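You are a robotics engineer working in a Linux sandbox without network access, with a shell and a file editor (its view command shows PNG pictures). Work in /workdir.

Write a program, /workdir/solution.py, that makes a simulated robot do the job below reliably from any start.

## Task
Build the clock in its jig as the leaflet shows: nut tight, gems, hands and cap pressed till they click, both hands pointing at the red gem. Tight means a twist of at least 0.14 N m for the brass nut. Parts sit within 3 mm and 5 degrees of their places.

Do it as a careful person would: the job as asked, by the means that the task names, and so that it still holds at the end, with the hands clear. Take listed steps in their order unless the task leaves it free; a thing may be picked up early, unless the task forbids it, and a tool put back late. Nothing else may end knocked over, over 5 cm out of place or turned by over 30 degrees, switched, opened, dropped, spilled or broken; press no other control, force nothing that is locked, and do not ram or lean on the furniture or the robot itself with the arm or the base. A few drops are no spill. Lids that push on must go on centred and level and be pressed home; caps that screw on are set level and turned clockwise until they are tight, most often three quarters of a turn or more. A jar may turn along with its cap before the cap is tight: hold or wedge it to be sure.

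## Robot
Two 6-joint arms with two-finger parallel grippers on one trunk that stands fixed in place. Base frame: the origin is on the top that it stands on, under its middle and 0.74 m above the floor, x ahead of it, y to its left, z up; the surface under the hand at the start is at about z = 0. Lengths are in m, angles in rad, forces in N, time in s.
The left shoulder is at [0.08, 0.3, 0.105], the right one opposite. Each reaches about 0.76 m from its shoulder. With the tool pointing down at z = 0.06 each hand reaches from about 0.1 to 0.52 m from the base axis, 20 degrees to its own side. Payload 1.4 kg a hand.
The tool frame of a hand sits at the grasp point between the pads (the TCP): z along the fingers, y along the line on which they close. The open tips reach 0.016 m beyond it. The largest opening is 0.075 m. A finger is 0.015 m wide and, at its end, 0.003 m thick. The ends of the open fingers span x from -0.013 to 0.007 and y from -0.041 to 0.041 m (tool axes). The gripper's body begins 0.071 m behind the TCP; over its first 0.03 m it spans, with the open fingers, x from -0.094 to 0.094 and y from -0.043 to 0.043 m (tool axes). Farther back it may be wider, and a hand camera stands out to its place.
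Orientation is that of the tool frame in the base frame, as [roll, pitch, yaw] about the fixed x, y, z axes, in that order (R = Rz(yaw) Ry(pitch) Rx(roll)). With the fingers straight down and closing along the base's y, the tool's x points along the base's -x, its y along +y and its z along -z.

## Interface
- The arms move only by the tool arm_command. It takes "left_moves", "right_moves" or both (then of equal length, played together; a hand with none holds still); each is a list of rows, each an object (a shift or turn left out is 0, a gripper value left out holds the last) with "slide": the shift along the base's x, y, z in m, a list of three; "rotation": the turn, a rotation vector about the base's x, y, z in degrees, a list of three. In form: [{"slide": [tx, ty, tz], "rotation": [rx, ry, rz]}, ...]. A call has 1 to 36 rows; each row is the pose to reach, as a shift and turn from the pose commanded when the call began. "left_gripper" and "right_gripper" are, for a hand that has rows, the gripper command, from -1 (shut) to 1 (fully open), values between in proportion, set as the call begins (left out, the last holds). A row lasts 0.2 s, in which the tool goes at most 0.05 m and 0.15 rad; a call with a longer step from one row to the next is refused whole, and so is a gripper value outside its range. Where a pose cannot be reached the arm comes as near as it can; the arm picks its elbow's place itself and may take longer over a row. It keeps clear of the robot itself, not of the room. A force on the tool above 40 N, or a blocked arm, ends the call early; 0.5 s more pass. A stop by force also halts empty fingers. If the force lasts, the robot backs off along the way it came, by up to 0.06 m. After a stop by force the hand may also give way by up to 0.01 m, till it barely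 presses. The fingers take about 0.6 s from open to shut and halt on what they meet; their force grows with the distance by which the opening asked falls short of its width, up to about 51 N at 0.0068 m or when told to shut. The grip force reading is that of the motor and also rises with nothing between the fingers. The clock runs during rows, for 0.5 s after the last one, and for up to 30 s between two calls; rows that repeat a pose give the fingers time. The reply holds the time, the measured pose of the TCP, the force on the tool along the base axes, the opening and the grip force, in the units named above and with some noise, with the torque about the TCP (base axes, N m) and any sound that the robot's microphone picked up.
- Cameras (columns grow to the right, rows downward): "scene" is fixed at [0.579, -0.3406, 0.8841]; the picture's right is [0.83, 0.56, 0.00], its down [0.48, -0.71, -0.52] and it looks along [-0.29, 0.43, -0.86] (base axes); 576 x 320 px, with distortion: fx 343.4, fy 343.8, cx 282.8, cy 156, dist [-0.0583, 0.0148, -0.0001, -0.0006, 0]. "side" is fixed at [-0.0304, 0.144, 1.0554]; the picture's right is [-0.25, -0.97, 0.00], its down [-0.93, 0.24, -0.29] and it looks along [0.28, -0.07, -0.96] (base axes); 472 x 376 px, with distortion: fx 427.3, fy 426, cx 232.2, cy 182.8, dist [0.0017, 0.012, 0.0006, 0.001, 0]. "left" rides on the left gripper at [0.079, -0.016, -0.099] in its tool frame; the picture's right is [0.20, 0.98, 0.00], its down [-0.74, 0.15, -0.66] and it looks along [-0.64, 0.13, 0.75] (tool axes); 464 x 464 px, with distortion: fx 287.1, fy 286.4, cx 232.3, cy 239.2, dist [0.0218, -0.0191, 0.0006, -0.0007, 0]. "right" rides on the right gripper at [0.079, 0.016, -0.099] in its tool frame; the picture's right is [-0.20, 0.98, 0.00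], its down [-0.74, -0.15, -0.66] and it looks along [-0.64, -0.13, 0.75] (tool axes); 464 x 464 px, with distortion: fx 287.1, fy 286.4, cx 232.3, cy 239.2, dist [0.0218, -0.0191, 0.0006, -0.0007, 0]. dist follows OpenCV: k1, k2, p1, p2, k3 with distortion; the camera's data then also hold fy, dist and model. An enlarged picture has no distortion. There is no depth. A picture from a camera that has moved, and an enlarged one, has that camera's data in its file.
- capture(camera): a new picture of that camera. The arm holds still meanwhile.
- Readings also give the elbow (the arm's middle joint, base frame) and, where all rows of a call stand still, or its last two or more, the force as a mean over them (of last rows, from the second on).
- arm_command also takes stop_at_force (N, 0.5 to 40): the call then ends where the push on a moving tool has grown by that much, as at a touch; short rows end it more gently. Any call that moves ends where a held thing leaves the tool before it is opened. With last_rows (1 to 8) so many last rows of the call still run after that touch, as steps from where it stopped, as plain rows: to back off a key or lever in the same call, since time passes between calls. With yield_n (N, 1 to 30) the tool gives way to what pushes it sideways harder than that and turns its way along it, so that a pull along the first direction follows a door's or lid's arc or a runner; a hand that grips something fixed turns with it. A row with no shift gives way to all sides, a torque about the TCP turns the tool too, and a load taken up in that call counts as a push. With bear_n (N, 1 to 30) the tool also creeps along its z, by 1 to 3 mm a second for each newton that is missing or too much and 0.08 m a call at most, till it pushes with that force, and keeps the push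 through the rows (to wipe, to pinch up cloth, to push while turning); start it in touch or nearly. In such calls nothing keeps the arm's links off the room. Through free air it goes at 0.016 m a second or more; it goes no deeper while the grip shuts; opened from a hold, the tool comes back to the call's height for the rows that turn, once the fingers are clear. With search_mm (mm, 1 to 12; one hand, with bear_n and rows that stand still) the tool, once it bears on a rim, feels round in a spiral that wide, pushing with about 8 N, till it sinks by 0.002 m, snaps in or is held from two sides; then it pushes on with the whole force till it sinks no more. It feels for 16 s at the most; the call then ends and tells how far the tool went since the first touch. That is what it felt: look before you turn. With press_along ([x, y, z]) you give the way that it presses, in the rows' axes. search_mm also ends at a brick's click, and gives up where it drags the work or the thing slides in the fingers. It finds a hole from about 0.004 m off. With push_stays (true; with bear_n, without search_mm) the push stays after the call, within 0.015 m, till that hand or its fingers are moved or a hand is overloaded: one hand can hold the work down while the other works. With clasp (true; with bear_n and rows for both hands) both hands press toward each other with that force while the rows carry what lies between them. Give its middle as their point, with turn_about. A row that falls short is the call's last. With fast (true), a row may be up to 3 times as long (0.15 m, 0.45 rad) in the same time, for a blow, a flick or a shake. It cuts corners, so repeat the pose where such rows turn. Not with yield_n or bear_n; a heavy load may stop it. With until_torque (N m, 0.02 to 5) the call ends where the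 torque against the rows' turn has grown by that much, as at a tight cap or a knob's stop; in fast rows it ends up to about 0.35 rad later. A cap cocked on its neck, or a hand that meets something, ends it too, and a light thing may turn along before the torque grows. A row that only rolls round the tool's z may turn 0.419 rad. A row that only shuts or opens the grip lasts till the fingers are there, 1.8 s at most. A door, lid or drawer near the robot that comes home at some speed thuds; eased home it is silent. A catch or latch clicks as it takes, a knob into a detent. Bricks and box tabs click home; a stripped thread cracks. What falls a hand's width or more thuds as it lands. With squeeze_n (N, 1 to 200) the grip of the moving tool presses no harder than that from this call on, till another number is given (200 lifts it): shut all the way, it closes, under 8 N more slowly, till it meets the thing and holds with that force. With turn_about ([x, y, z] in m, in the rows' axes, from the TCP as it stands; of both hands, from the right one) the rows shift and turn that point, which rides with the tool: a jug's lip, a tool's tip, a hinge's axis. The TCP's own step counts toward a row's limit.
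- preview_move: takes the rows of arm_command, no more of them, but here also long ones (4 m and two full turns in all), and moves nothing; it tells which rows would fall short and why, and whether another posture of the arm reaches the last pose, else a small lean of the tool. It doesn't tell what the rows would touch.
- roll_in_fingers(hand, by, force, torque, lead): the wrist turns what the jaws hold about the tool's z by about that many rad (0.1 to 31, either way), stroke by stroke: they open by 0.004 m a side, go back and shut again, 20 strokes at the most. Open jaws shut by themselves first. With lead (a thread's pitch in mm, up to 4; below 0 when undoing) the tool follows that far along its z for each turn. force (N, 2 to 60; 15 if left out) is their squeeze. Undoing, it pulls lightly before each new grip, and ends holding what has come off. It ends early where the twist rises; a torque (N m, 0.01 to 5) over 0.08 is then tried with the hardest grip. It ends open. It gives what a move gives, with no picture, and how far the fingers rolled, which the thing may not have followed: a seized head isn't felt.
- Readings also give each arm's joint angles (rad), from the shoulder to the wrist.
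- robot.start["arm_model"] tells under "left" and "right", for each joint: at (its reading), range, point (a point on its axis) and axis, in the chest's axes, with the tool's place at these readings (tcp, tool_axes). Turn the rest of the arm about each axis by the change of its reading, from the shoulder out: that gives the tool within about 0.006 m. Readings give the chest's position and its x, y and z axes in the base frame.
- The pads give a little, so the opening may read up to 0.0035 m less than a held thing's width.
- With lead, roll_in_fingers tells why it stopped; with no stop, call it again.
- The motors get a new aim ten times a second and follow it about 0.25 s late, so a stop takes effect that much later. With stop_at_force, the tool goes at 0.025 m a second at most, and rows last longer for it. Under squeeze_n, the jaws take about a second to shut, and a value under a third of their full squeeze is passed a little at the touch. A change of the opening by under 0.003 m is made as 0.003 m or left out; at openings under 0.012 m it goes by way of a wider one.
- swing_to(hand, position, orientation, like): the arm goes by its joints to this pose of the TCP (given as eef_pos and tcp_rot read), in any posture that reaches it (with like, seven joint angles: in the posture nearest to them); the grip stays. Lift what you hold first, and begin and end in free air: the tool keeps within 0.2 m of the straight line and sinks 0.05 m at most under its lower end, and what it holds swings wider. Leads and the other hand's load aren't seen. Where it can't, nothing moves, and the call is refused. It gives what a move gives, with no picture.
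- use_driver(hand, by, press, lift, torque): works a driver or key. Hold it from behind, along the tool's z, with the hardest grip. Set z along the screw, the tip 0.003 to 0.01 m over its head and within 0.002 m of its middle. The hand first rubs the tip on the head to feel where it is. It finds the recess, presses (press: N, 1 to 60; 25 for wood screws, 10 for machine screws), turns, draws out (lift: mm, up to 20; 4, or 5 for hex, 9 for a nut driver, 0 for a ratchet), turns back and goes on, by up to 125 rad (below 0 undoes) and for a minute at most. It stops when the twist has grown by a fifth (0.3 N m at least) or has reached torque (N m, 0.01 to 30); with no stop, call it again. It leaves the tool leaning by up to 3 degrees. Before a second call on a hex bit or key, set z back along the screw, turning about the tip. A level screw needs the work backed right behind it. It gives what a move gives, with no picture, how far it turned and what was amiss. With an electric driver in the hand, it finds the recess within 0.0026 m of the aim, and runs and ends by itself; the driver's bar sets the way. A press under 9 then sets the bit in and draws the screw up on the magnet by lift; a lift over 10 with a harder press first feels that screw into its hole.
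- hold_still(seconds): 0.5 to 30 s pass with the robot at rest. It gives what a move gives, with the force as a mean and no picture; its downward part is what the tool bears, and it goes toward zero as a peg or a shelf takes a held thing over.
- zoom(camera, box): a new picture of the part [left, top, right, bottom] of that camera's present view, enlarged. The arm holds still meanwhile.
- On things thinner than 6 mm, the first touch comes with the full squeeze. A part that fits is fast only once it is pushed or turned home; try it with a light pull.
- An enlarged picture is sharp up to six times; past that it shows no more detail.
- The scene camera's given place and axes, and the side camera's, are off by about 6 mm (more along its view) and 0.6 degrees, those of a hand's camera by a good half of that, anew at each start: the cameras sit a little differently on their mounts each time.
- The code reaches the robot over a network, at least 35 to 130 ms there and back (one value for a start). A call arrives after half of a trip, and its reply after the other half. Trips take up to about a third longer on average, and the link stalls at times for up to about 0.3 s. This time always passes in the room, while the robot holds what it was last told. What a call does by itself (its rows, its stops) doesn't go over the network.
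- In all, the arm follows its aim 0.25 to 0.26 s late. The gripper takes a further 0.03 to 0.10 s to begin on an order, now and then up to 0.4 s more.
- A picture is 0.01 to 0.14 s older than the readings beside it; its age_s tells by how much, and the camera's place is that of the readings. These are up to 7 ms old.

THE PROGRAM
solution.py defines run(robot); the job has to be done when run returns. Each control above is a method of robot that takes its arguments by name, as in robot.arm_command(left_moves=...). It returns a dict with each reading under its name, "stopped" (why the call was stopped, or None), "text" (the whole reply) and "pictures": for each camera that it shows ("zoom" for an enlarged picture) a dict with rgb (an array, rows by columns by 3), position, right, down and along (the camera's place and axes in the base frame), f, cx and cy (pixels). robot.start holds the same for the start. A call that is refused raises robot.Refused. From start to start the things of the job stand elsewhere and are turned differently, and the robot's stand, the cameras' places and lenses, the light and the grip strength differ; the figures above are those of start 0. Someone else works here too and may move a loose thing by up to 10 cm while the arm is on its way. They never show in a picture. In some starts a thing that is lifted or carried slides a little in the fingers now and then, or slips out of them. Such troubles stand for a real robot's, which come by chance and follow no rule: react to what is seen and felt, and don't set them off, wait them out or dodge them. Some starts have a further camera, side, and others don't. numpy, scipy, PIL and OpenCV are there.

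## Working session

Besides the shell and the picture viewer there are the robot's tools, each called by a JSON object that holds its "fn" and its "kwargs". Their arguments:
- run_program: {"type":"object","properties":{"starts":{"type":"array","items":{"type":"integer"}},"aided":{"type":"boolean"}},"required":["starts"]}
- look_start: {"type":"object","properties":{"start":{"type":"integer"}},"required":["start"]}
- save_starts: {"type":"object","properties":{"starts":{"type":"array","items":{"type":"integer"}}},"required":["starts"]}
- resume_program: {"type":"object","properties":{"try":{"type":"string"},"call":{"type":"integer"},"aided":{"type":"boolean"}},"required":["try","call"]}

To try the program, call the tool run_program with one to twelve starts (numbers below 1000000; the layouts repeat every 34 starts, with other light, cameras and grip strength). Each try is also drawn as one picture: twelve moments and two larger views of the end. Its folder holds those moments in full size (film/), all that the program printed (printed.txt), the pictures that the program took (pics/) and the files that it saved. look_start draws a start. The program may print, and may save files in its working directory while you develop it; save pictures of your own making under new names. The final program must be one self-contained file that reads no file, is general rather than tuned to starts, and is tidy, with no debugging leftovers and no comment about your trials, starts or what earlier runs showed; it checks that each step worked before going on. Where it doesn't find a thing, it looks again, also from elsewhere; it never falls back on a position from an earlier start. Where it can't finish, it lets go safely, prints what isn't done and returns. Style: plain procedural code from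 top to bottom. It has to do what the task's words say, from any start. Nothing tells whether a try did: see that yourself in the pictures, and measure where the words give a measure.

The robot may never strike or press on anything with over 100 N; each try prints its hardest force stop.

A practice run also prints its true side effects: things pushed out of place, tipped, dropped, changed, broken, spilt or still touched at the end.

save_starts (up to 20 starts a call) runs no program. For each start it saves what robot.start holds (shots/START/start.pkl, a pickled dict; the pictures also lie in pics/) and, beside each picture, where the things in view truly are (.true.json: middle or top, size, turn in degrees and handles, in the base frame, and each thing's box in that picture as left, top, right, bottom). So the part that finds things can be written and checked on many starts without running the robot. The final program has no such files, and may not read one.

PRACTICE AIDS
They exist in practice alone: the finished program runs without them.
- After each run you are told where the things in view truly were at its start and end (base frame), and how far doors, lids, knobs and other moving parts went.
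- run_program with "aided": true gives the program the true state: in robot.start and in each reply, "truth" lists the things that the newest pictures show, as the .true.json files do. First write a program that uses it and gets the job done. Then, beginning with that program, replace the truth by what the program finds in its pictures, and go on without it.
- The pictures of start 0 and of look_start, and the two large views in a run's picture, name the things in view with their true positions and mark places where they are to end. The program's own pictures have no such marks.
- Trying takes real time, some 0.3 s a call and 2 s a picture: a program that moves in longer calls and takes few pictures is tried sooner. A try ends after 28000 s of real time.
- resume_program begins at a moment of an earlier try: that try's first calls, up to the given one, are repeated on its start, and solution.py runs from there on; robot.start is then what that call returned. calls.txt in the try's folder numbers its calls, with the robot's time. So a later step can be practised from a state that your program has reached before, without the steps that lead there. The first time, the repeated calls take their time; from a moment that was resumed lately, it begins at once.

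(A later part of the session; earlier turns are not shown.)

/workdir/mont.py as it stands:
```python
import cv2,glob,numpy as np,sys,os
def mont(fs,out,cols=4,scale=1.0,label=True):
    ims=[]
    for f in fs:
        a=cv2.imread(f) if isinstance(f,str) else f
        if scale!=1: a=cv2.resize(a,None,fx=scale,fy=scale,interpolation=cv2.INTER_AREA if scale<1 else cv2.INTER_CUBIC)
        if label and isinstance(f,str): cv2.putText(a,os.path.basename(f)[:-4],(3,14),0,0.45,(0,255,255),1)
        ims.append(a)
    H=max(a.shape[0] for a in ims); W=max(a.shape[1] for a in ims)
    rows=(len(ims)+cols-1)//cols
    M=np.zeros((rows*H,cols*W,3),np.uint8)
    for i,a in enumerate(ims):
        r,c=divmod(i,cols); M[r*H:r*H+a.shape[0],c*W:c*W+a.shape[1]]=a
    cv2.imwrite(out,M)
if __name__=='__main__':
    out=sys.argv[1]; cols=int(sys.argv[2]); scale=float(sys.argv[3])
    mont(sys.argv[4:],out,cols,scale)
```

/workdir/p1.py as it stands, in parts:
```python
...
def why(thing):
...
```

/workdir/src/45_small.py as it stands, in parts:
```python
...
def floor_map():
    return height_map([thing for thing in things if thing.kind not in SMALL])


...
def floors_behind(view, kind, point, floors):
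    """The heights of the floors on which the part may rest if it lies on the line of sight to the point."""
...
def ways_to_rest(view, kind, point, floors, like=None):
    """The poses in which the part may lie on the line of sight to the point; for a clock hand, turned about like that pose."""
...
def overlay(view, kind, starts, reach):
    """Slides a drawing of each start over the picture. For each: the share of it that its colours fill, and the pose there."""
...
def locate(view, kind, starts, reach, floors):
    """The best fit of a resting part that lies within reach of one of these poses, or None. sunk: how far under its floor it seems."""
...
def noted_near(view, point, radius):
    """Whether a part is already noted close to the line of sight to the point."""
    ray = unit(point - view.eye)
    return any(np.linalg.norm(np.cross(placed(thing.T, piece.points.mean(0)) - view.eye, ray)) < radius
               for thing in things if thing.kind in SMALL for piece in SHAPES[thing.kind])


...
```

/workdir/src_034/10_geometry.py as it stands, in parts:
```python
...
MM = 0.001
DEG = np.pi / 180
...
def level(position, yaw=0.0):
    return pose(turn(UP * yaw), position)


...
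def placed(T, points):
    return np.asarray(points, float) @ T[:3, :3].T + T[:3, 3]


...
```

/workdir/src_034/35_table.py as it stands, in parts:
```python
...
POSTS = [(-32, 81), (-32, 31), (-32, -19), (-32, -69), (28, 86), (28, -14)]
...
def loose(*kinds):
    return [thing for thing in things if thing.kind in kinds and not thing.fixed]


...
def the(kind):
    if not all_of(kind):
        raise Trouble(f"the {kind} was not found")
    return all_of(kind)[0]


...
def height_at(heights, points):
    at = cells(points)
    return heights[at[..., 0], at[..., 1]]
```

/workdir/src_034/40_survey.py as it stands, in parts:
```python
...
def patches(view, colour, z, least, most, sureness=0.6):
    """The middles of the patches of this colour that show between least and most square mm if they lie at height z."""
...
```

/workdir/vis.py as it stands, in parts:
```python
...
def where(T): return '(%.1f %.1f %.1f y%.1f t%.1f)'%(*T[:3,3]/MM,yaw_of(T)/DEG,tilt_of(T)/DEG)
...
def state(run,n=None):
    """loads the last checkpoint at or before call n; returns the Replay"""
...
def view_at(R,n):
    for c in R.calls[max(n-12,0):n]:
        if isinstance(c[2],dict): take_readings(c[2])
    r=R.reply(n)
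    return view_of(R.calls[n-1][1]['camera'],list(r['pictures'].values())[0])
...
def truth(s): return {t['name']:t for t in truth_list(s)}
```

```bash
cd /workdir; cat src/75_dial* src/80_nut* src/90_job*; cat mk.sh dev.py none.py p1.py
```

```text
# ---------------------------------------------------------------- the dial: pinched at its rim by the left hand, watched by the right

RIM_GAP, RIM_BITE, RIM_CLEAR = 0.022, 0.011, -0.014


def rim_grasp(angle, slant, pitch, bite=RIM_BITE):
    """A pose of the tool in the dial's frame: at this angle round the rim, slanted from the radius and pitched down, camera up."""
    R = turn(UP * (angle + slant + np.pi)) @ turn([0, pitch, 0]) @ np.array([[0.0, 0, 1], [-1, 0, 0], [0, -1, 0]])
    return pose(R, turn(UP * angle) @ [DIAL_RADIUS - bite, 0, 2 * MM] - 0.014 * R[:, 2])


def ways_to_pinch(D, slant, angles, pitches, gap, heights, lift):
    """For the dial at D: the costs, angles and pitches of the grasps that can be reached, left, and lifted."""
    ways = []
    for angle in np.array(angles) * DEG:
        for pitch in np.array(pitches) * DEG:
            poses = [D @ rim_grasp(angle, slant, pitch, bite) for bite in (RIM_BITE, RIM_CLEAR)]
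            room = min(joints_for("left", shifted(T, height * UP))[1] for T in poses for height in (0, lift))
            if room > 0.04 and all(clearance(heights, placed(T, gripper_points(gap)[1])) > 2 * MM for T in poses):
                ways.append((4 * max(0.22 - room, 0) + pitch, angle, pitch))
    return ways


def plan_dial(dial, seat):
    """How to pinch the dial where it lies and at its seat, so that little is left to turn."""
    heights, plans = height_map([thing for thing in things if thing is not dial], 4 * MM), []
    for slant in np.arange(-20, 71, 10) * DEG:
        picks = ways_to_pinch(dial.T, slant, range(0, 360, 5), (16, 20, 24), RIM_GAP, heights, 0.06)
        sets = ways_to_pinch(shifted(seat, 4 * MM * UP), slant, range(60, 300, 5), (6, 8, 10, 13), 0.012, heights, 0.06)
        plans += [(pick[0] + 2 * put[0] + 0.15 * abs(slant) + 0.3 * abs(wrap(pick[1] - put[1])) + 0.3 * abs(np.sin(2 * put[1])), slant, pick[1:], put[1:])
                  for pick in picks for put in sets]
    if not plans:
        raise Trouble("the dial lies where it cannot be gripped")
    return min(plans)[1:]


def watch(kind, T, reach, turns=(-6, -3, 0, 3, 6)):
    """Where the right camera shows the base or the dial, which is about at T."""
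    view, slack = close_up("right", T[:3, 3], 0.135), [4 * DEG] * 3 + [0.01] * 3
    starts = [T @ level((0, 0, 0), a * DEG) for a in turns]
    ranked = match(view, SHAPES[kind], starts, grid([reach, reach, 0], reach / 4) @ view.T[:3, :3].T, reach / 4)
    found = max((fit([view], SHAPES[kind], start, slack, 4 * MM) for start in (T, ranked[0][1], ranked[1][1])), key=lambda found: found.quality)
    righted = twelve_o_clock(view, found.T) if kind == "dial" else None
    if righted is not None:
        found = fit([view], SHAPES[kind], righted, slack, 2 * MM)
    log("watch", kind, found.quality, found.T, dm(difference(found.T, T)), righted is not None)
    if found.quality < 0.25:
        raise Trouble(f"the {kind} is not where it should be")
    return found.T


def post_watcher(seat):
    """Sets the right camera to watch the seat."""
    T = viewpoint("right", seat[:3, 3], room_around(things + [Record(kind="dial", T=shifted(seat, 0.1 * UP))]), 0.33)
    if T is None:
        raise Trouble("there is no place from which to watch the jig")
    park("left")
    travel("right", T)


def pinch_dial(seat):
    """Takes the dial up. Returns how it is held, with the grasps in which it was taken and is to be laid on the seat."""
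    set_gap("left", RIM_GAP)
    for _ in range(3):
        dial = the("dial")
        slant, (angle, pitch), (last_angle, last_pitch) = plan_dial(dial, seat)
        log("dial plan", slant / DEG, angle / DEG, pitch / DEG, last_angle / DEG, last_pitch / DEG)
        before = rim_grasp(angle, slant, pitch, RIM_CLEAR)
        travel("left", shifted(dial.T @ before, 0.05 * UP))
        try:
            check_host("left", dial, 0.28)
        except Trouble:
            look_for(dial, 1.0)
            post_watcher(seat)
            continue
        follow("left", [dial.T @ before], 0.012)
        settle("left", dial.T @ before, 1.5 * MM, 2 * MM)
        check_host("left", dial)
        settle("left", dial.T @ rim_grasp(angle, slant, pitch), 1.2 * MM, 1.5 * MM)
        set_gap("left", 0.0, 12)
        follow("left", [shifted(dial.T @ rim_grasp(angle, slant, pitch), 0.07 * UP)], 0.008)
        set_gap("left", 0.0)
        log("dial gap", gap_of("left") / MM)
        if gap_of("left") > 0.7 * MM:
            note("pedestal", flat_at(dial.T, 0))
            return Record(hand="left", thing=dial, inside=inverse(rim_grasp(angle, slant, 0)),
                          first=(dial.T, angle, slant, pitch), last=(seat, last_angle, slant, last_pitch))
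        set_gap("left", RIM_GAP)
    raise Trouble("the dial could not be gripped")


def dial_over(held, place, height):
    """The pose of the tool that holds the dial's middle this high over the place."""
    R = (place[0] @ rim_grasp(*place[1:]))[:3, :3]
    return pose(R, place[0][:3, 3] + height * UP - R @ held.inside[:3, 3])


def release_dial(held, place):
    """Lets the dial down on its far edge, opens, follows its near edge down and draws away."""
    follow("left", [dial_over(held, place, 0.010)], 0.004)
    held.thing.T = level(place[0][:3, 3], yaw_of(tool("left") @ held.inside))
    set_gap("left", 0.010)
    under, clear = (shifted(place[0] @ rim_grasp(*place[1:], bite), 4 * MM * UP) for bite in (RIM_BITE, RIM_CLEAR))
    follow("left", [under], 0.005)
    follow("left", [clear, shifted(clear, 0.06 * UP)], 0.008)


def lay_dial(seat, correction):
    """Lowers the dial over the movement's thread, turned as it comes. Where that fails it goes back to where it lay."""
    held = pinch_dial(seat)
    try:
        travel("left", dial_over(held, held.last, 0.055), held)
        for height in (0.045, 0.042, 0.028, 0.018):
            held.thing.T = correction @ watch("dial", inverse(correction) @ tool("left") @ held.inside, 0.012)
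            held.inside = inverse(tool("left")) @ held.thing.T
            log("dial off", placed(inverse(seat), held.thing.T[:3, 3]) / MM, tilt_of(held.thing.T) / DEG)
            settle("left", dial_over(held, held.last, height), 0.8 * MM, 2 * MM)
    except Trouble:
        follow("left", [dial_over(held, held.last, 0.06)], 0.008)
        travel("left", dial_over(held, held.first, 0.07), held)
        settle("left", dial_over(held, held.first, 0.035), 2 * MM, 2 * MM)
        release_dial(held, held.first)
        raise
    release_dial(held, held.last)


def turn_dial(seat, correction):
    """Strokes the dial's rim with the shut fingers till the peg drops into its hole."""
    dial, ended = the("dial"), None

    def at_rim(angle, radius, height=-4 * MM):
        return seat @ level((0, 0, 0), angle) @ pose(hand_turn(-np.pi / 2), [radius, 0, height + 0.016])

    set_gap("left", 0.0)
    for _ in range(12):
        dial.T = correction @ watch("dial", inverse(correction) @ flat_at(dial.T, seat[2, 3] + 2 * MM), 0.008, range(-15, 15, 3))
        lies = inverse(seat) @ dial.T
        log("dial lies", lies)
        if np.linalg.norm(lies[:3, 3]) > 9 * MM:
            raise Trouble("the dial is not on the movement's thread")
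        if abs(yaw_of(lies)) < 3.5 * DEG and tilt_of(lies) + lies[2, 3] / PEG_RADIUS < 3.3 * DEG:
            rise("left", 0.04)
            dial.T, dial.fixed = seat.copy(), True
            return
        sweep = -np.sign(yaw_of(lies)) * min(1.1 * abs(yaw_of(lies)) + 6 * DEG, 56 * DEG)
        arc = np.pi / 2 + sweep * np.linspace(-0.5, 0.5, 4 + int(abs(sweep) / (4 * DEG)))
        if ended is None:
            travel("left", at_rim(arc[0], 0.112, 0.03))
        else:
            follow("left", [at_rim(a, 0.112) for a in np.linspace(ended, arc[0], 4)])
        settle("left", at_rim(arc[0], 0.110), 2 * MM, 1.5 * MM)
        follow("left", [at_rim(a, 0.104) for a in [arc[0]] * 5 + list(arc)], bear_n=3, press_along=[0, -1, 0])
        log("stroked", inverse(seat) @ tool("left"), reading["left_contact_force"])
        ended = arc[-1]
        follow("left", [at_rim(ended, 0.112)], 0.006)
        dial.T = dial.T @ level((0, 0, 0), np.sign(sweep) * min(0.9 * abs(sweep), abs(yaw_of(lies))))
    raise Trouble("the dial does not drop onto its peg")


def fit_dial():
    seat = the("base").T @ level(BASE_TOP * UP)
    post_watcher(seat)
    correction = the("base").T @ inverse(watch("base", the("base").T, 0.012))
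    for _ in range(3):
        try:
            if np.linalg.norm((the("dial").T - seat)[:3, 3]) > 9 * MM:
                lay_dial(seat, correction)
                checkpoint("dial on")
            return turn_dial(seat, correction)
        except Trouble as trouble:
            print(f"dial: {trouble}")
            log("TROUBLE", "dial", trouble)
            rise("left", 0.03)
    raise Trouble("the dial could not be set in")


# ---------------------------------------------------------------- the nut

NUT_GAP, SNUG, TIGHT = 0.036, 0.1, 0.22


def over_nut(angle, height=0.0):
    axis = placed(the("dial").T, [0, 0, 0.0245 + height])
    return pose(hand_turn(bearing_of("left", axis) + angle * DEG), axis)


def nut_stroke(snug):
    """Turns the nut on by one stroke of the wrist. Returns the degrees turned, and whether the twist stopped it."""
    def present_angle():
        return wrap(yaw_of(inverse(over_nut(0)) @ tool("left"))) / -DEG

    first, last, pace = (80, -40, 5) if snug else (105, -105, 7)
    follow("left", [over_nut(a) for a in np.linspace(present_angle(), first, 2 + int(abs(first - present_angle()) / 20))], fast=True)
    settle("left", over_nut(first), 1.5 * MM, 2 * MM)
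    set_gap("left", 0.0, 200 if snug else 20)
    if not -4 * MM < gap_of("left") - width_of("nut") < 2 * MM:
        raise Trouble("the nut is not between the fingers")
    reply = follow("left", [over_nut(a) for a in np.arange(first - pace, last - 1, -pace)], until_torque=TIGHT if snug else SNUG)
    turned = first - present_angle()
    log("nut turned", turned, reply["stopped"], reading["left_contact_force"], reading["left_wrist_torque"])
    set_gap("left", NUT_GAP)
    return turned, "torque" in str(reply["stopped"])


def tighten_nut():
    """Runs the nut down stroke by stroke, and once it is snug turns it on with the hardest grip till it is tight."""
    total, snug, in_place = 0.0, False, False
    set_gap("left", NUT_GAP)
    for _ in range(22):
        try:
            if not in_place:
                reach_for("left", over_nut(0, 0.035))
                check_host("left", the("dial"))
                settle("left", over_nut(0, 0.022), 1.5 * MM, 4 * MM)
                follow("left", [over_nut(0)], 0.008)
            turned, stopped = nut_stroke(snug)
        except Trouble as trouble:
            print(f"nut: {trouble}")
            log("TROUBLE", "nut", trouble)
            set_gap("left", NUT_GAP)
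            rise("left", 0.035)
            in_place = False
            continue
        total, in_place = total + turned, True
        if snug and stopped and total > 4 * 360:
            rise("left", 0.04)
            return
        snug = stopped
    raise Trouble("the nut does not get tight")


# ---------------------------------------------------------------- the job

GEM_HOURS = {"red gem": (12,), "blue gem": (3, 6, 9), "green gem": (1, 4, 7, 10), "pink gem": (2, 5, 8, 11)}
JOB = ["movement", "rubber washer", "dial", "steel washer", "nut",
       *[kind for kind, hours in GEM_HOURS.items() for _ in hours], "hour hand", "minute hand", "cap"]
# On what a part goes, how it is lowered and checked, and in mm: how high its seat is on that, how far over the seat it enters, and is let go.
SEATS = {
    "movement": ("base", lower_movement, movement_is_in, 20, 20, 0),
    "rubber washer": ("base", lower_washer, washer_is_down, 36, 39, 21),
    "steel washer": ("dial", lower_washer, washer_is_down, 4, 31, 13),
    "nut": ("dial", lower_nut, nut_is_on, 6, 29, 6),
    **dict.fromkeys(GEM_HOURS, ("dial", press_in, has_clicked, 4, 4, 0)),
    "hour hand": ("dial", press_in, points_at_twelve, 14, 20.5, 0),
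    "minute hand": ("dial", press_in, points_at_twelve, 22, 12.5, 0),
    "cap": ("dial", press_in, has_clicked, 30, 4.5, 0),
}


def step_for(kind):
    host, lower, is_home, height, entry, drop = SEATS[kind]
    places = [turn(-UP * hour * np.pi / 6) @ [GEM_RING, 0, 0] for hour in GEM_HOURS[kind]] if kind in GEM_HOURS else [np.zeros(3)]
    seats = [level(place + height * MM * UP) for place in places]
    taken = [thing.T[:3, 3] for thing in all_of(kind) if thing.fixed]
    seats = [seat for seat in seats if all(np.linalg.norm((the(host).T @ seat)[:3, 3] - place) > 0.01 for place in taken)]
    return Record(host=the(host), seats=seats, entry=entry * MM, drop=drop * MM, lower=lower, is_home=is_home)


def do(item):
    if item == "dial":
        fit_dial()
    else:
        install(item, step_for(item))
    if item == "nut":
        checkpoint("nut on")
        tighten_nut()


def clear_hands():
    """Lays down what is still held and takes both hands away from the clock."""
    for hand in sorted(HANDS, key=lambda hand: (holding[hand] is None, hand == "left")):
        try:
            if tool(hand)[2, 3] < 0.1:
                rise(hand, 0.04)
            if holding[hand] and still_held(holding[hand]):
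                lay_down(holding[hand])
            park(hand)
        except Trouble as trouble:
            print(f"{hand} hand: {trouble}")


def run(given):
    global robot
    robot = given
    take_readings(robot.start)
    left_to_do = list(JOB)
    try:
        survey()
        checkpoint("survey")
        while left_to_do:
            do(left_to_do[0])
            checkpoint(left_to_do[0])
            left_to_do.pop(0)
    except Trouble as trouble:
        print(f"Stopped, because {trouble}.")
        log("STOPPED", trouble)
    clear_hands()
    print("Not done: " + ", ".join(flaws + left_to_do) if flaws + left_to_do else "The clock is built.")
#!/bin/bash
# mk.sh [experiment]: concatenates the sources into solution.py
cd /workdir
if [ -n "$1" ]; then cat src/*.py dev.py "$@" > solution.py; else cat src/*.py > solution.py; fi
python3 -m py_compile solution.py
import pickle, time, base64, zlib, traceback
LOG=open('log.txt','w'); REC=open('rec.pkl','wb'); CALLS=[0]; T0=time.time(); T1=[]
def fmt(x):
    if isinstance(x,np.ndarray): return np.round(x,1).tolist() if x.ndim==1 else where(x)
    return round(float(x),2) if isinstance(x,(float,np.floating)) else x
def where(T): return '(%.1f %.1f %.1f y%.1f t%.1f)'%(*T[:3,3]/MM,yaw_of(T)/DEG,tilt_of(T)/DEG)
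def log(*a): print('[%d %ds]'%(CALLS[0],time.time()-T0),*[fmt(x) for x in a],file=LOG,flush=True)
def dm(d): return 'r%s s%s'%(np.round(d[:3]/DEG,1).tolist(),np.round(d[3:]/MM,1).tolist())
def slim(r): return {**r,'pictures':{k:{**p,'rgb':None} for k,p in r.get('pictures',{}).items()}}
plain_call=call
def call(control,**a):
    if CALLS[0]==0 and REC.tell()==0: pickle.dump(robot.start,REC)
    CALLS[0]+=1
    if not T1: T1.append(time.time())
    if time.time()-T1[0]>globals().get('LIMIT',5400): log('TIMEOUT'); raise SystemError('out of real time')
    try: r=plain_call(control,**a)
    except Trouble as e:
        pickle.dump((control,a,str(e)),REC); REC.flush(); log('REFUSED',e); raise
    pickle.dump((control,a,slim(r)),REC); REC.flush()
    extra={k:v for k,v in r.items() if 'cx and cy' not in k and not k.startswith(HANDS+('chest',)) and k not in('text','clock','pictures','truth','arm_model','taken') and v is not None}
    for k in r:
        if 'out of reach' in k: extra[k[:20]]=str(r[k])[-70:]
    if extra: log('  >',control,{k:v for k,v in a.items() if 'moves' not in k},extra)
    return r
STATE=('things','fixes','arm_error','mount_error','mount_given','table_colour','opening','lenses','reading','read_pose','trim','holding','fallen','depth_error','failed_picks','false_sightings','NAME')
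NAME={}
def checkpoint(name):
    log('CHECKPOINT',name); NAME['n']=name if name!='resumed' else NAME.get('n'); pickle.dump({k:globals()[k] for k in STATE},open('state_%d.pkl'%CALLS[0],'wb'))
def resume(r):
    global robot
    robot=r; log('start keys',[k for k in r.start if not k.startswith(HANDS)],r.start.get('clock'))
    st=pickle.loads(zlib.decompress(base64.b64decode(BLOB)))
    key=min(st,key=lambda k:abs(k-r.start.get('clock',k))); s=st[key]
    for k,v in s.items(): globals()[k]=v
    take_readings(r.start); checkpoint('resumed')
def go_on(r):
    resume(r); todo=list(JOB); the('base').fixed=True
    for t in things:
        if t.fixed and t.kind in todo: todo.remove(t.kind)
    try:
        if NAME.get('n')=='nut on': tighten_nut(); checkpoint('nut')
        while todo and todo[0] not in globals().get('UNTIL',()):
            if todo[0] not in globals().get('SKIP',()): do(todo[0]); checkpoint(todo[0])
            todo.pop(0)
    except Trouble as e: log('STOPPED',e); print('stopped',e)
    clear_hands(); print('not done',todo)
plain_run=run
def run(r):
    try: plain_run(r)
    except Exception as e:
        log('CRASH',traceback.format_exc()); print('CRASH',repr(e)[:200],NAME)

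# p1.py run kind [n]: why is there no plan
from vis import *
import collections
def why(thing):
    room=room_around(all_but(thing)); kind,T=thing.kind,thing.T
    if kind not in POINTED: T = pose(turn(UP * np.arctan2(T[1, 2], T[0, 2])) @ turn([0, tilt_of(T), 0]), T[:3, 3])
    C=collections.Counter()
    for az in (-15,-5,5,15,165,180,195) if 'hand' in kind else range(0,360,15):
        for lean in range(-180,180,5):
            R=T[:3,:3]@hand_turn(az*DEG,lean*DEG)
            if R[2,2]<-np.cos(41*DEG) and abs(R[2,1])<0.2:
                G=T@grasp(kind,az*DEG,lean*DEG,1*MM); ends,rest=gripper_points(open_gap(kind,6))
                for h in HANDS:
                    if strain(h,G,HOVER,.06)<np.inf: C[h,bool(clearance(room.fine,placed(G,ends))>.3*MM),bool(clearance(room.wide,placed(G,rest))>4*MM)]+=1
    print(kind,where(thing.T),'axis az',round(np.arctan2(T[1,2],T[0,2])/DEG),'(hand,ends,rest)',dict(C))
if __name__=='__main__':
    run,kind=sys.argv[1],sys.argv[2]; R=state(run,int(sys.argv[3]) if len(sys.argv)>3 else None)
    for t in things: t.laid=getattr(t,'laid',0)
    print([(t.kind,where(t.T)) for t in things if t.kind in ('base','board') or 'hand' in t.kind])
    for t in loose(kind): why(t)
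```

```bash
cd /workdir; ls runs | grep 034; cat vis.py | head -60; python3 p1.py 034_start33 "hour hand"; python3 p1.py 034_start13 "green gem"
```

```text
034_start11
034_start13
034_start14
034_start18
034_start21
034_start22
034_start23
034_start24
034_start25
034_start26
034_start33
034_start5
# offline helpers: from vis import *
import glob,pickle,sys,time
exec(''.join(open(f).read() for f in sorted(glob.glob('/workdir/src/*.py'))))
from mont import mont
np.set_printoptions(precision=2,suppress=True,linewidth=170)
def begin(start):
    take_readings(start)
    for h in HANDS:
        if h in start['pictures']:
            mount_given[h]=inverse(read_pose[h])@camera_pose(start['pictures'][h]); f=view_of(h,start['pictures'][h]); lenses[h]=Record(K=f.K,dist=f.dist,size=np.array(f.rgb.shape[1::-1]))
def draw(view,items,scale=1,crop=None,flip=True):
    im=cv2.resize(view.raw[:,:,::-1].astype(np.uint8),None,fx=scale,fy=scale,interpolation=cv2.INTER_CUBIC); allp=[]
    for shape,T in items:
        P,N,C=outline_of(view,shape,T,600); P=P[in_sight(view,P)]
        uv=(project(view,P)+.5)*scale-.5; allp.append(uv)
        for u in uv: cv2.circle(im,tuple(np.round(u*16).astype(int)),8,(0,255,0),-1,cv2.LINE_AA,4)
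    if crop and allp and len(np.concatenate(allp)):
        a=np.concatenate(allp); c=(a.min(0)+a.max(0))/2; r=int(np.ptp(a,axis=0).max()/2*1.25+8)
        im=cv2.resize(cv2.getRectSubPix(im,(2*r,2*r),tuple(map(float,c))),(crop,crop),interpolation=cv2.INTER_AREA)
    return im[::-1,::-1].copy() if flip else im
def text(im,s):
    cv2.putText(im,str(s),(3,13),0,.45,(0,0,0),3); cv2.putText(im,str(s),(3,13),0,.45,(0,255,255),1); return im
NAME={}
def log(*a): pass
def dm(d): return 'r%s s%s'%(np.round(d[:3]/DEG,1).tolist(),np.round(d[3:]/MM,1).tolist())
def where(T): return '(%.1f %.1f %.1f y%.1f t%.1f)'%(*T[:3,3]/MM,yaw_of(T)/DEG,tilt_of(T)/DEG)
from replay import Replay
def state(run,n=None):
    """loads the last checkpoint at or before call n; returns the Replay"""
    R=Replay(run); begin(R.start); fs=sorted((int(f.split('_')[-1][:-4]),f) for f in glob.glob(R.dir+'/state_*.pkl'))
    fs=[f for k,f in fs if n is None or k<=n]
    if fs:
        for k,v in pickle.load(open(fs[-1],'rb')).items():
            g=globals().get(k,{})
            if isinstance(g,list): g[:]=v
            else: g.update(v)
    return R
def view_at(R,n):
    for c in R.calls[max(n-12,0):n]:
        if isinstance(c[2],dict): take_readings(c[2])
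    r=R.reply(n)
    return view_of(R.calls[n-1][1]['camera'],list(r['pictures'].values())[0])
def pictures_of(R): return [i+1 for i in sorted(R.pic)]
import json
def truth_list(s): return list({(t['name'],tuple(t['centre'])):t for f in glob.glob(f'/workdir/shots/{int(s)%34}/pics/*.true.json') for t in json.load(open(f))['things']}.values())
def truth(s): return {t['name']:t for t in truth_list(s)}
[('base', '(332.0 230.8 0.1 y-2.6 t0.5)'), ('board', '(462.3 -11.4 0.0 y-1.6 t0.0)'), ('hour hand', '(501.0 77.4 8.0 y-91.9 t0.1)'), ('minute hand', '(487.8 -22.0 18.0 y-91.6 t0.1)')]
hour hand (501.0 77.4 8.0 y-91.9 t0.1) axis az 80 (hand,ends,rest) {('left', False, False): 41, ('right', False, False): 4}
[('base', '(327.4 128.1 0.3 y-1.5 t0.5)'), ('board', '(439.9 -126.3 0.0 y-1.0 t0.0)'), ('minute hand', '(465.8 -136.2 18.0 y-90.6 t0.3)'), ('hour hand', '(467.7 -37.5 18.0 y-91.2 t0.0)')]
green gem (341.7 20.2 4.1 y17.3 t30.9) axis az 17 (hand,ends,rest) {('left', False, False): 40, ('right', False, False): 19, ('left', False, True): 18, ('right', False, True): 9}
```

```bash
cd /workdir; cat lf.sh lg.sh m1.py u4.py; ./lf.sh 034_start24 0 420 | cut -c1-190 | head -70
```

```text
#!/bin/bash
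# lf.sh run from to: condensed log
./lg.sh $1 $2 $3 ${4:-135} | grep -v -E "preview|host|\] off |settled|rubbed|pressed|relaxed|touched|\] gap |arrived True|lies|placed|snap|things|search.*\[\]$|out of rea" | sed -E 's/ [0-9]+s\]/]/; s/\.[0-9]([ ,)])/\1/g'
#!/bin/bash
# lg.sh run from to [width]: log lines between two call numbers
awk -v a=$2 -v b=$3 '{n=substr($1,2)+0; if(n>=a&&n<=b) print}' runs/$1/log.txt | sed "s/; the commanded pose is now the measured one//g; s/, 'stopped in row [0-9]* ([a-z]* hand)': '[^']*'//; s/'press_along': \[0, 0, -1\]//; s/, /,/g" | cut -c1-${4:-170}
# m1.py run "[calls]" [size] [cols]: raw pictures
from vis import *
R=state(sys.argv[1]); ims=[]; sz=int(sys.argv[3]) if len(sys.argv)>3 else 320
for n in eval(sys.argv[2],{'P':pictures_of(R)}):
    v=view_at(R,n); ims.append(text(cv2.resize(draw(v,[]),(sz,sz),interpolation=cv2.INTER_AREA),f'{n} {v.camera[0]}'))
mont(ims,'v/a.png',int(sys.argv[4]) if len(sys.argv)>4 else 5)
# u4.py run kind x y calls : truth of the nearest such thing
from vis import *
R=Replay(sys.argv[1]); kind=sys.argv[2]; p=np.array([float(sys.argv[3]),float(sys.argv[4])])*MM; last=None
for n in range(int(sys.argv[5]),int(sys.argv[6])+1):
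    r=R.calls[n-1][2]
    tr=[t for t in (r.get('truth') or []) if kind in t['name']] if isinstance(r,dict) else []
    if tr:
        t=min(tr,key=lambda t:np.linalg.norm(np.array(t['centre'][:2])-p)); s=(t['name'],t['centre'],t['yaw'],t['tilt'])
        if s!=last: print(n,*s)
        last=s
[42] survey [('base','(328 125 0 y-1 t0)'),('tray','(288 -114 0 y-6 t0)'),('dial','(407 383 30 y-14 t0
[42] CHECKPOINT survey
[77] TROUBLE looking the left hand does not get to its aim
[227] TROUBLE movement no movement was found
[256] TROUBLE looking the left hand does not get to its aim
[354] TROUBLE looking the left hand does not get to its aim
```

```bash
cd /workdir; ./lg.sh 034_start24 43 1200 150 | grep -v -E "search.*\[\]$" | sed -E 's/ [0-9]+s\]/]/; s/\.[0-9]([ ,)])/\1/g' | head -50; python3 u4.py 034_start24 movement 196 182 1 1100 | head
```

```text
[60]   > arm_command {} {'left hand out of rea': "1: the arm would meet the robot's body; short by 0.006 m and 0.07 rad)"}
[77]   > arm_command {} {'left hand out of rea': "18: the arm would meet the robot's body; short by 0.008 m and 0 rad)"}
[77] TROUBLE looking the left hand does not get to its aim
[133]   > arm_command {} {'left hand out of rea': ": the arm would meet the robot's body; short by 0.007 m and 0.087 rad)"}
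[227] TROUBLE movement no movement was found
[239]   > arm_command {} {'left hand out of rea': ": the arm would meet the robot's body; short by 0.003 m and 0.052 rad)"}
[256]   > arm_command {} {'left hand out of rea': "0: the arm would meet the robot's body; short by 0.006 m and 0.07 rad)"}
[256] TROUBLE looking the left hand does not get to its aim
[312]   > arm_command {} {'left hand out of rea': ": the arm would meet the robot's body; short by 0.007 m and 0.087 rad)"}
[354]   > arm_command {} {'left hand out of rea': "15: the arm would meet the robot's body; short by 0.003 m and 0 rad)"}
[354] TROUBLE looking the left hand does not get to its aim
[421] TROUBLE movement no movement was found
[439]   > arm_command {} {'left hand out of rea': "1: the arm would meet the robot's body; short by 0.007 m and 0.07 rad)"}
[441]   > arm_command {} {'left hand out of rea': ": the arm would meet the robot's body; short by 0.005 m and 0.052 rad)"}
[442]   > arm_command {} {'left hand out of rea': ": the arm would meet the robot's body; short by 0.024 m and 0.105 rad)"}
[442] TROUBLE movement the left hand does not get to its aim
[460]   > arm_command {} {'left hand out of rea': ": the arm would meet the robot's body; short by 0.005 m and 0.052 rad)"}
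[522]   > arm_command {} {'left hand out of rea': "1: the arm would meet the robot's body; short by 0.006 m and 0.07 rad)"}
[571]   > arm_command {} {'left hand out of rea': ": the arm would meet the robot's body; short by 0.003 m and 0.035 rad)"}
[571] TROUBLE looking the left hand does not get to its aim
[631] TROUBLE movement no movement was found
[649]   > arm_command {} {'left hand out of rea': "1: the arm would meet the robot's body; short by 0.007 m and 0.07 rad)"}
[651]   > arm_command {} {'left hand out of rea': ": the arm would meet the robot's body; short by 0.004 m and 0.052 rad)"}
[652]   > arm_command {} {'left hand out of rea': ": the arm would meet the robot's body; short by 0.023 m and 0.105 rad)"}
[652] TROUBLE movement the left hand does not get to its aim
[670]   > arm_command {} {'left hand out of rea': ": the arm would meet the robot's body; short by 0.009 m and 0.105 rad)"}
[687]   > arm_command {} {'left hand out of rea': "0: the arm would meet the robot's body; short by 0.008 m and 0.07 rad)"}
[687] TROUBLE looking the left hand does not get to its aim
[746] search ['movement'] [160,245,0.0] 1 [('movement','(183 182 0 y149 t0)')]
[750]   > preview_move {} {'every row is in reach': ''}
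[752] plan movement (183 182 0 y149 t0) left (183 182 35 y44 t179) lean 0 direct True rough False 0.21 gap 28.0
[755] inspect left movement (184 182 0 y150 t0) q 0.65 s 0.67 moved [0,-0,-0.2] sunk 0.19
[756]   > preview_move {} {'every row is in reach': ''}
[758] arrived True r[-0,-0,0.2] s[-0,0,0.1]
[759] gap movement 7 6.5
[760] gap movement 200 6.5
[762] in hand movement q 0.71 s 0.68 r[0,-0,-0.2] s[1,0,-1.3] [1,0,8.7]
[766] host base q 0.43 r[0,0,0.1] s[-0,-1,-0.7]
[767] in hand movement q 0 s 0.68 r[-0,0,0.1] s[0,-0,-0.1] [1,0,8.6]
[767] off [-1,2,29.2] 0.45
[769] settled [-0,-0,22.2]
[770] sunk to [0,0,1.0] [0,0,2.2]
[773] host base q 0 r[-0,-0,-0.1] s[0,0,0.5]
[774] lies movement (-0 -0 0 y0 t0) 0.59 0.63
[774] CHECKPOINT movement
[774] plan rubber washer (422 -54 18 y4 t0) left (421 -53 32 y129 t160) lean 20 direct True rough False 0.93 gap 39.0
[777] inspect left rubber washer (421 -56 18 y-2 t0) q 0.82 s 0.94 moved [-0,-2,0.2] sunk -0.03
[779] arrived True r[-0,-0,0.4] s[0,-0,-0.1]
[780] gap rubber washer 7 23.5
[782] in hand rubber washer q 0.83 s 0.87 r[0,1,-0.0] s[2,0,0.2] [4,0,13.2]
1 clock movement [0.196, 0.182, 0.027] 61.0 0
759 clock movement [0.197, 0.181, 0.027] 61.0 0
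761 clock movement [0.197, 0.179, 0.047] 61.0 1
763 clock movement [0.331, 0.135, 0.079] -91.0 1
764 clock movement [0.332, 0.134, 0.079] -91.0 1
765 clock movement [0.33, 0.132, 0.076] -90.0 0
768 clock movement [0.329, 0.128, 0.071] -90.0 0
769 clock movement [0.329, 0.128, 0.069] -90.0 0
770 clock movement [0.331, 0.129, 0.048] -90.0 0
771 clock movement [0.331, 0.129, 0.047] -90.0 0
```

```bash
cd /workdir; grep -n "survey \[" runs/034_start33/log.txt | cut -c1-1500; ./lf.sh 034_start33 600 900 | head -20; python3 - <<'E'
from vis import *
for k,t in truth(33).items(): print(k,t['centre'],t.get('yaw'),t.get('size'))
E
```

```text
1:[41 308s] survey [('base', '(331.3 228.8 0.0 y-0.8 t0.0)'), ('tray', '(283.3 -6.4 0.0 y-0.8 t0.0)'), ('dial', '(350.9 503.2 30.0 y-16.7 t0.0)'), ('board', '(462.3 -11.4 0.0 y-1.6 t0.0)'), ('blue gem', '(375.3 3.1 4.0 y-4.0 t0.4)'), ('pink gem', '(242.1 15.5 12.0 y-7.1 t0.0)'), ('rubber washer', '(431.8 73.3 18.0 y-2.2 t0.0)'), ('cap', '(427.6 -74.5 18.0 y-1.1 t0.4)'), ('pink gem', '(323.0 -26.1 12.0 y4.3 t0.2)'), ('red gem', '(288.2 -28.1 16.1 y158.2 t30.9)'), ('steel washer', '(430.6 23.7 18.0 y-1.6 t0.2)'), ('green gem', '(111.2 133.2 4.1 y144.4 t31.1)'), ('green gem', '(324.2 52.6 12.0 y-3.7 t0.1)'), ('blue gem', '(323.9 13.6 12.0 y1.6 t0.1)'), ('green gem', '(173.5 -27.5 4.0 y1.6 t0.2)'), ('green gem', '(210.1 -135.8 4.1 y-60.1 t31.0)'), ('blue gem', '(174.0 47.2 4.1 y-131.5 t30.9)'), ('pink gem', '(228.0 105.7 4.0 y-1.5 t0.1)'), ('hour hand', '(501.0 77.4 8.0 y-91.9 t0.1)'), ('pink gem', '(131.7 1.2 4.0 y-4.8 t0.1)'), ('minute hand', '(487.8 -22.0 18.0 y-91.6 t0.1)'), ('nut', '(428.7 -25.4 18.0 y-1.2 t0.2)')]
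[600] CHECKPOINT pink gem
[601] plan pink gem (228 105 4 y-1 t0) left (228 105 22 y126 t179) lean 0 direct True rough False 0.01 gap 
[604] inspect left pink gem (228 105 4 y1 t0) q 0 s 0.85 moved [0,-0,0.0] sunk -0.03
[611] in hand pink gem q 0.79 s 0 r[0,-0,0.1] s[-0,-0,-3.1] [0,0,11.6]
[615] in hand pink gem q 0.67 s 0.56 r[-0,0,-0.0] s[1,-0,-1.3] [-0,0,12.6]
[628] CHECKPOINT pink gem
[629] plan pink gem (131 1 4 y-4 t0) left (131 1 22 y109 t179) lean 0 direct True rough False 0.02 gap 31.0
[632] inspect left pink gem (133 1 4 y-3 t0) q 0.81 s 0.87 moved [1,-0,-0.0] sunk 0.04
[640] in hand pink gem q 0.81 s 0.73 r[0,0,-0.2] s[-0,0,-3.6] [-0,0,11.0]
[643] in hand pink gem q 0.71 s 0.66 r[-0,-0,-0.1] s[1,-0,-1.8] [-0,0,11.5]
[652]   > arm_command {'bear_n': 1,} {'heard': 'pop'}
[656] CHECKPOINT pink gem
[656] plan pink gem (323 -26 12 y4 t0) left (322 -26 30 y58 t179) lean 0 direct True rough False 0.08 gap 3
[660] inspect left pink gem (327 -25 10 y4 t0) q 0.75 s 0.84 moved [4,0,-1.4] sunk 1.4
[670] in hand pink gem q 0.69 s 0.66 r[0,-0,-0.0] s[0,0,-2.3] [1,0,12.0]
[675] in hand pink gem q 0.69 s 0.61 r[0,0,0.1] s[1,-0,-1.9] [0,0,12.5]
[684] CHECKPOINT pink gem
[686] search ['hour hand'] [520,70,38.6] 1 [('hour hand','(494 77 18 y-92 t0)')]
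[688] search ['hour hand'] [480,70,8.0] 1 [('hour hand','(492 76 18 y-92 t0)')]
[870] search ['hour hand'] [520,-9,0.0] 1 [('hour hand','(491 77 18 y-91 t0)')]
clock movement [0.492, 0.307, 0.027] 121.0 [0.054, 0.06, 0.054]
rubber washer [0.439, 0.077, 0.02] -91.0 [0.024, 0.024, 0.004]
clock dial [0.351, 0.505, 0.032] -106.0 [0.19, 0.19, 0.004]
steel washer [0.438, 0.027, 0.019] -91.0 [0.022, 0.022, 0.002]
brass nut [0.438, -0.023, 0.022] -91.0 [0.022, 0.022, 0.008]
hour hand [0.499, 0.064, 0.022] 179.0 [0.014, 0.049, 0.008]
minute hand [0.497, -0.046, 0.022] 179.0 [0.014, 0.069, 0.008]
centre cap [0.437, -0.073, 0.024] -91.0 [0.013, 0.013, 0.012]
green gem [0.182, -0.028, 0.009] -56.0 [0.016, 0.016, 0.017]
pink gem [0.235, 0.105, 0.009] 6.0 [0.016, 0.016, 0.017]
blue gem [0.332, 0.015, 0.017] -90.0 [0.016, 0.016, 0.017]
```

```bash
cd /workdir; cat > y1.py <<'E'
from vis import *
import p1
R=state('034_start33')
t=loose('hour hand')[0]
for x in (501,494,491):
    t.T=level([x*MM,77*MM,18*MM],-92*DEG); p1.why(t)
print(where(the('board').T),placed(the('board').T,[(x*MM,y*MM,0) for x,y in POSTS])/MM)
E
python3 y1.py; ./lg.sh 034_start24 42 750 150 | grep search | sed -E 's/ [0-9]+s\]/]/; s/\.[0-9]([ ,)])/\1/g' | grep -v "\[\]$"; ./lg.sh 034_start24 42 227 150 | grep search | cut -c1-70 | head -50; ./lg.sh 034_start24 421 470 150 | cut -c1-150
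```

```text
hour hand (501.0 77.0 18.0 y-92.0 t0.0) axis az 0 (hand,ends,rest) {('left', False, False): 37, ('right', False, False): 3}
hour hand (494.0 77.0 18.0 y-92.0 t0.0) axis az 0 (hand,ends,rest) {('left', True, False): 35, ('left', False, False): 7, ('right', False, False): 1, ('right', True, False): 3}
hour hand (491.0 77.0 18.0 y-92.0 t0.0) axis az 0 (hand,ends,rest) {('left', True, False): 41, ('right', False, False): 4, ('left', False, False): 4, ('right', True, False): 1}
(462.3 -11.4 0.0 y-1.6 t0.0) [[432.61  70.47   0.  ]
 [431.2   20.49   0.  ]
 [429.8  -29.49   0.  ]
 [428.4  -79.47   0.  ]
 [492.72  73.78   0.  ]
 [489.92 -26.18   0.  ]]
[746] search ['movement'] [160,245,0.0] 1 [('movement','(183 182 0 y149 t0)')]
[45 349s] search ['movement'] [200.0,45.5,0.0] 1 []
[49 362s] search ['movement'] [200.0,-34.5,0.0] 1 []
[53 374s] search ['movement'] [120.0,165.5,0.0] 1 []
[55 378s] search ['movement'] [80.0,5.5,0.0] 1 []
[57 382s] search ['movement'] [360.0,5.5,0.0] 1 []
[59 386s] search ['movement'] [200.0,245.5,0.0] 1 []
[61 392s] search ['movement'] [80.0,205.5,5.0] 1 []
[61 392s] search ['movement'] [120.0,245.5,0.0] 0 []
[61 392s] search ['movement'] [120.0,285.5,0.0] 0 []
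[66 409s] search ['movement'] [40.0,-114.5,0.0] 1 []
[70 423s] search ['movement'] [160.0,325.5,0.0] 1 []
[72 428s] search ['movement'] [360.0,285.5,0.0] 1 []
[74 430s] search ['movement'] [440.0,205.5,0.0] 1 []
[76 433s] search ['movement'] [480.0,5.5,0.0] 1 []
[78 438s] search ['movement'] [120.0,365.5,0.0] 0 []
[81 447s] search ['movement'] [160.0,-234.5,0.0] 1 []
[84 458s] search ['movement'] [520.0,125.5,40.0] 1 []
[84 458s] search ['movement'] [80.0,365.5,5.0] 0 []
[88 472s] search ['movement'] [40.0,-194.5,0.0] 1 []
[92 482s] search ['movement'] [160.0,405.5,0.0] 1 []
[92 482s] search ['movement'] [40.0,365.5,5.0] 0 []
[94 485s] search ['movement'] [80.0,405.5,0.0] 1 []
[96 489s] search ['movement'] [520.0,245.5,20.0] 1 []
[98 492s] search ['movement'] [360.0,445.5,33.8] 1 []
[101 500s] search ['movement'] [440.0,-314.5,18.0] 1 []
[104 506s] search ['movement'] [280.0,525.5,0.0] 1 []
[107 515s] search ['movement'] [520.0,-274.5,0.0] 1 []
[110 525s] search ['movement'] [520.0,445.5,0.0] 1 []
[112 528s] search ['movement'] [160.0,565.5,0.0] 1 []
[114 531s] search ['movement'] [400.0,565.5,0.0] 1 []
[116 540s] search ['movement'] [200.0,85.5,0.0] 1 []
[118 550s] search ['movement'] [200.0,5.5,0.0] 1 []
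[120 555s] search ['movement'] [280.0,85.5,39.3] 1 []
[122 562s] search ['movement'] [120.0,85.5,0.0] 1 []
[124 569s] search ['movement'] [200.0,165.5,0.0] 1 []
[126 575s] search ['movement'] [120.0,165.5,0.0] 1 []
[128 584s] search ['movement'] [320.0,5.5,0.0] 1 []
[130 591s] search ['movement'] [80.0,5.5,0.0] 1 []
[132 597s] search ['movement'] [200.0,245.5,0.0] 1 []
[134 613s] search ['movement'] [80.0,205.5,5.0] 1 []
[138 636s] search ['movement'] [320.0,-74.5,12.0] 1 []
[140 641s] search ['movement'] [200.0,-114.5,0.0] 1 []
[140 641s] search ['movement'] [120.0,245.5,0.0] 0 []
[142 645s] search ['movement'] [80.0,-74.5,0.0] 1 []
[146 658s] search ['movement'] [400.0,125.5,39.3] 1 []
[148 661s] search ['movement'] [360.0,205.5,25.0] 1 []
[150 664s] search ['movement'] [400.0,5.5,0.0] 1 []
[152 667s] search ['movement'] [280.0,285.5,0.0] 1 []
[152 667s] search ['movement'] [120.0,285.5,0.0] 0 []
[154 671s] search ['movement'] [440.0,125.5,0.0] 1 []
[421 1419s] search ['movement'] [520.0,525.5,0.0] 1 []
[421 1419s] TROUBLE movement no movement was found
[424 1426s] search ['movement'] [200.0,45.5,0.0] 1 []
[428 1439s] search ['movement'] [200.0,-34.5,0.0] 1 []
[432 1454s] search ['movement'] [120.0,165.5,0.0] 1 []
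[434 1458s] search ['movement'] [80.0,5.5,0.0] 1 []
[436 1463s] search ['movement'] [360.0,5.5,0.0] 1 []
[438 1467s] search ['movement'] [200.0,245.5,0.0] 1 []
[439 1472s]   > arm_command {} {'left hand out of rea': "1: the arm would meet the robot's body; short by 0.007 m and 0.07 rad)"}
[440 1472s] search ['movement'] [80.0,205.5,5.0] 1 []
[440 1473s] search ['movement'] [120.0,245.5,0.0] 0 []
[440 1473s] search ['movement'] [120.0,285.5,0.0] 0 []
[441 1474s]   > arm_command {} {'left hand out of rea': ": the arm would meet the robot's body; short by 0.005 m and 0.052 rad)"}
[442 1475s]   > arm_command {} {'left hand out of rea': ": the arm would meet the robot's body; short by 0.024 m and 0.105 rad)"}
[442 1475s] TROUBLE movement the left hand does not get to its aim
[445 1482s] search ['movement'] [200.0,45.5,0.0] 1 []
[449 1495s] search ['movement'] [200.0,-34.5,0.0] 1 []
[453 1509s] search ['movement'] [120.0,165.5,0.0] 1 []
[455 1513s] search ['movement'] [80.0,5.5,0.0] 1 []
[457 1517s] search ['movement'] [360.0,5.5,0.0] 1 []
[459 1522s] search ['movement'] [200.0,245.5,0.0] 1 []
[460 1526s]   > arm_command {} {'left hand out of rea': ": the arm would meet the robot's body; short by 0.005 m and 0.052 rad)"}
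[461 1527s] search ['movement'] [80.0,205.5,5.0] 1 []
[461 1527s] search ['movement'] [120.0,245.5,0.0] 0 []
[461 1527s] search ['movement'] [120.0,285.5,0.0] 0 []
[466 1547s] search ['movement'] [40.0,-114.5,0.0] 1 []
[470 1560s] search ['movement'] [160.0,325.5,0.0] 1 []
```

```bash
cd /workdir; python3 m1.py 034_start24 "[p for p in P if p in range(15,28) or p in (45,53,59,124,126,132,746)]" 300 5; python3 - <<'E'
from vis import *
R=state('034_start24',42)
print([(t.kind,where(t.T)) for t in things if np.linalg.norm(t.T[:2,3]-[.185,.18])<.12])
E
```

```text
[]
```

View /workdir/v/a.png

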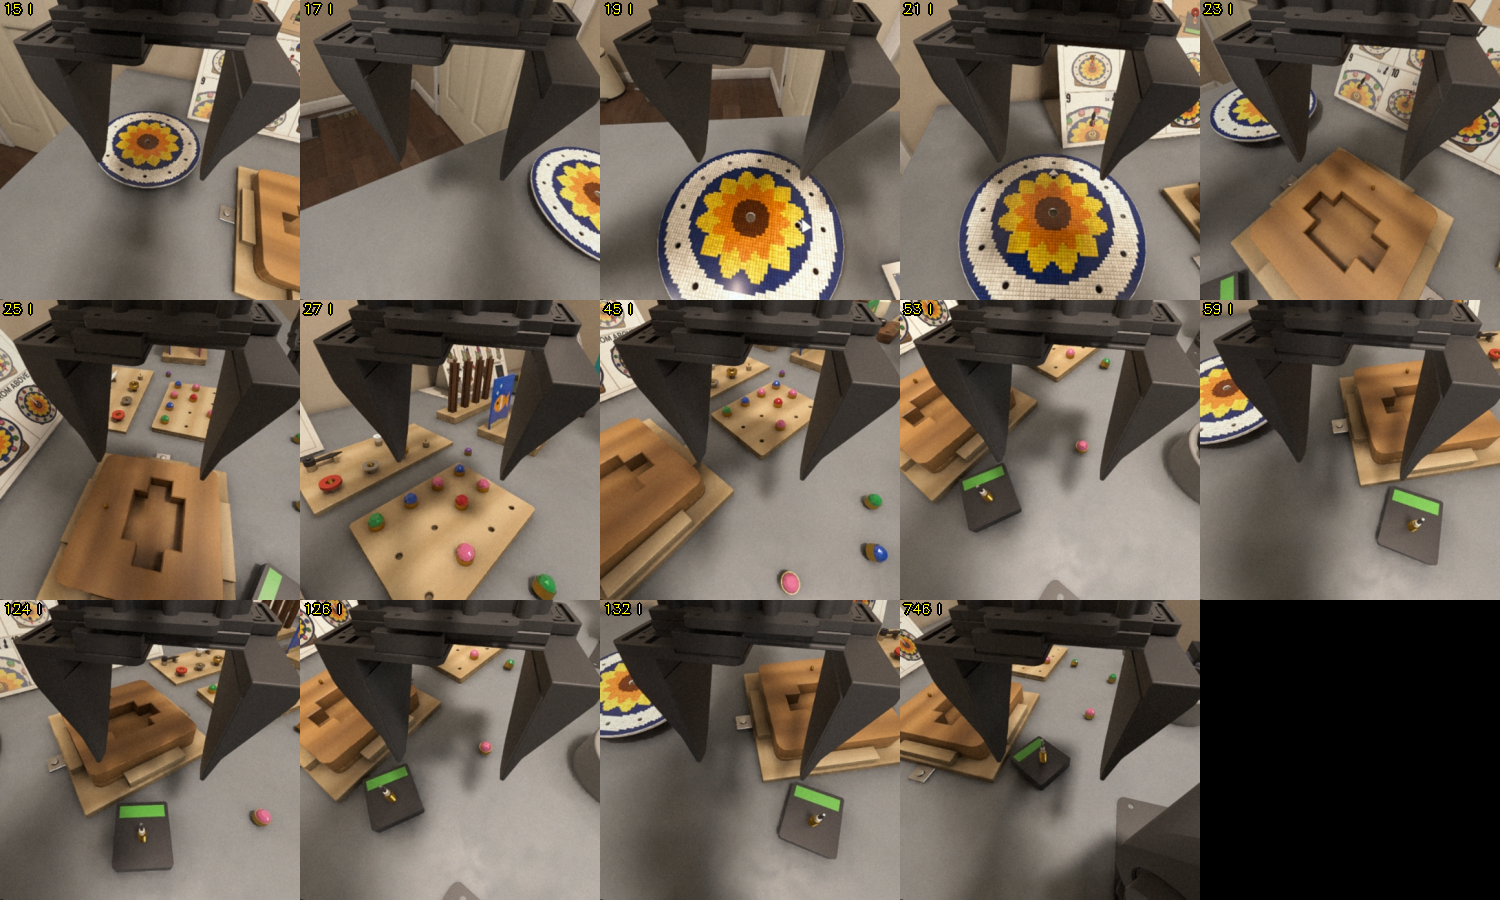

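```bash
cd /workdir; cat > y1.py <<'E'
from vis import *
R=state('034_start24',42); floors=floor_map()
for n in (53,59,124,126,132,746):
    v=view_at(R,n)
    for seed in patches(v,'label',.016,150,1000):
        st=ways_to_rest(v,'movement',seed,floors)
        rk=overlay(v,'movement',st,.036)
        f=locate(v,'movement',st,.036,floors)
        print(n,seed/MM,height_at(floors,seed),floors_behind(v,'movement',seed,floors),noted_near(v,seed,.011),round(rk[0][0],2),where(rk[0][1]),f and (f.quality,f.score,where(f.T)))
    print(n,[round(x) for x in []], len(patches(v,'label',.016,10,3000)))
E
python3 y1.py
```

```text
53 [205.94 172.08  16.  ] 0.0 [np.float32(0.0)] False 0.59 (220.1 159.3 13.7 y-32.0 t0.0) None
53 [] 1
59 [204.71 171.02  16.  ] 0.0 [np.float32(0.0)] False 0.48 (226.5 166.7 15.3 y-24.0 t0.0) None
59 [] 1
124 [206.21 170.18  16.  ] 0.0 [np.float32(0.0)] False 0.56 (221.9 159.9 19.9 y-32.0 t0.0) None
124 [] 1
126 [205.67 172.34  16.  ] 0.0 [np.float32(0.0)] False 0.57 (219.9 159.8 13.9 y-32.0 t0.0) None
126 [] 1
132 [204.46 170.14  16.  ] 0.0 [np.float32(0.0)] False 0.49 (186.9 179.2 -9.6 y152.0 t0.0) (0.636842483461957, np.float64(0.7471917530846974), '(181.9 183.4 0.2 y149.9 t0.3)')
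132 [] 1
746 [207.54 172.17  16.  ] 0.0 [np.float32(0.0)] False 0.47 (184.3 177.1 -2.6 y152.0 t0.0) (0.6734645435164869, np.float64(0.723194101842017), '(183.9 182.9 0.1 y149.9 t0.5)')
746 [] 1
```

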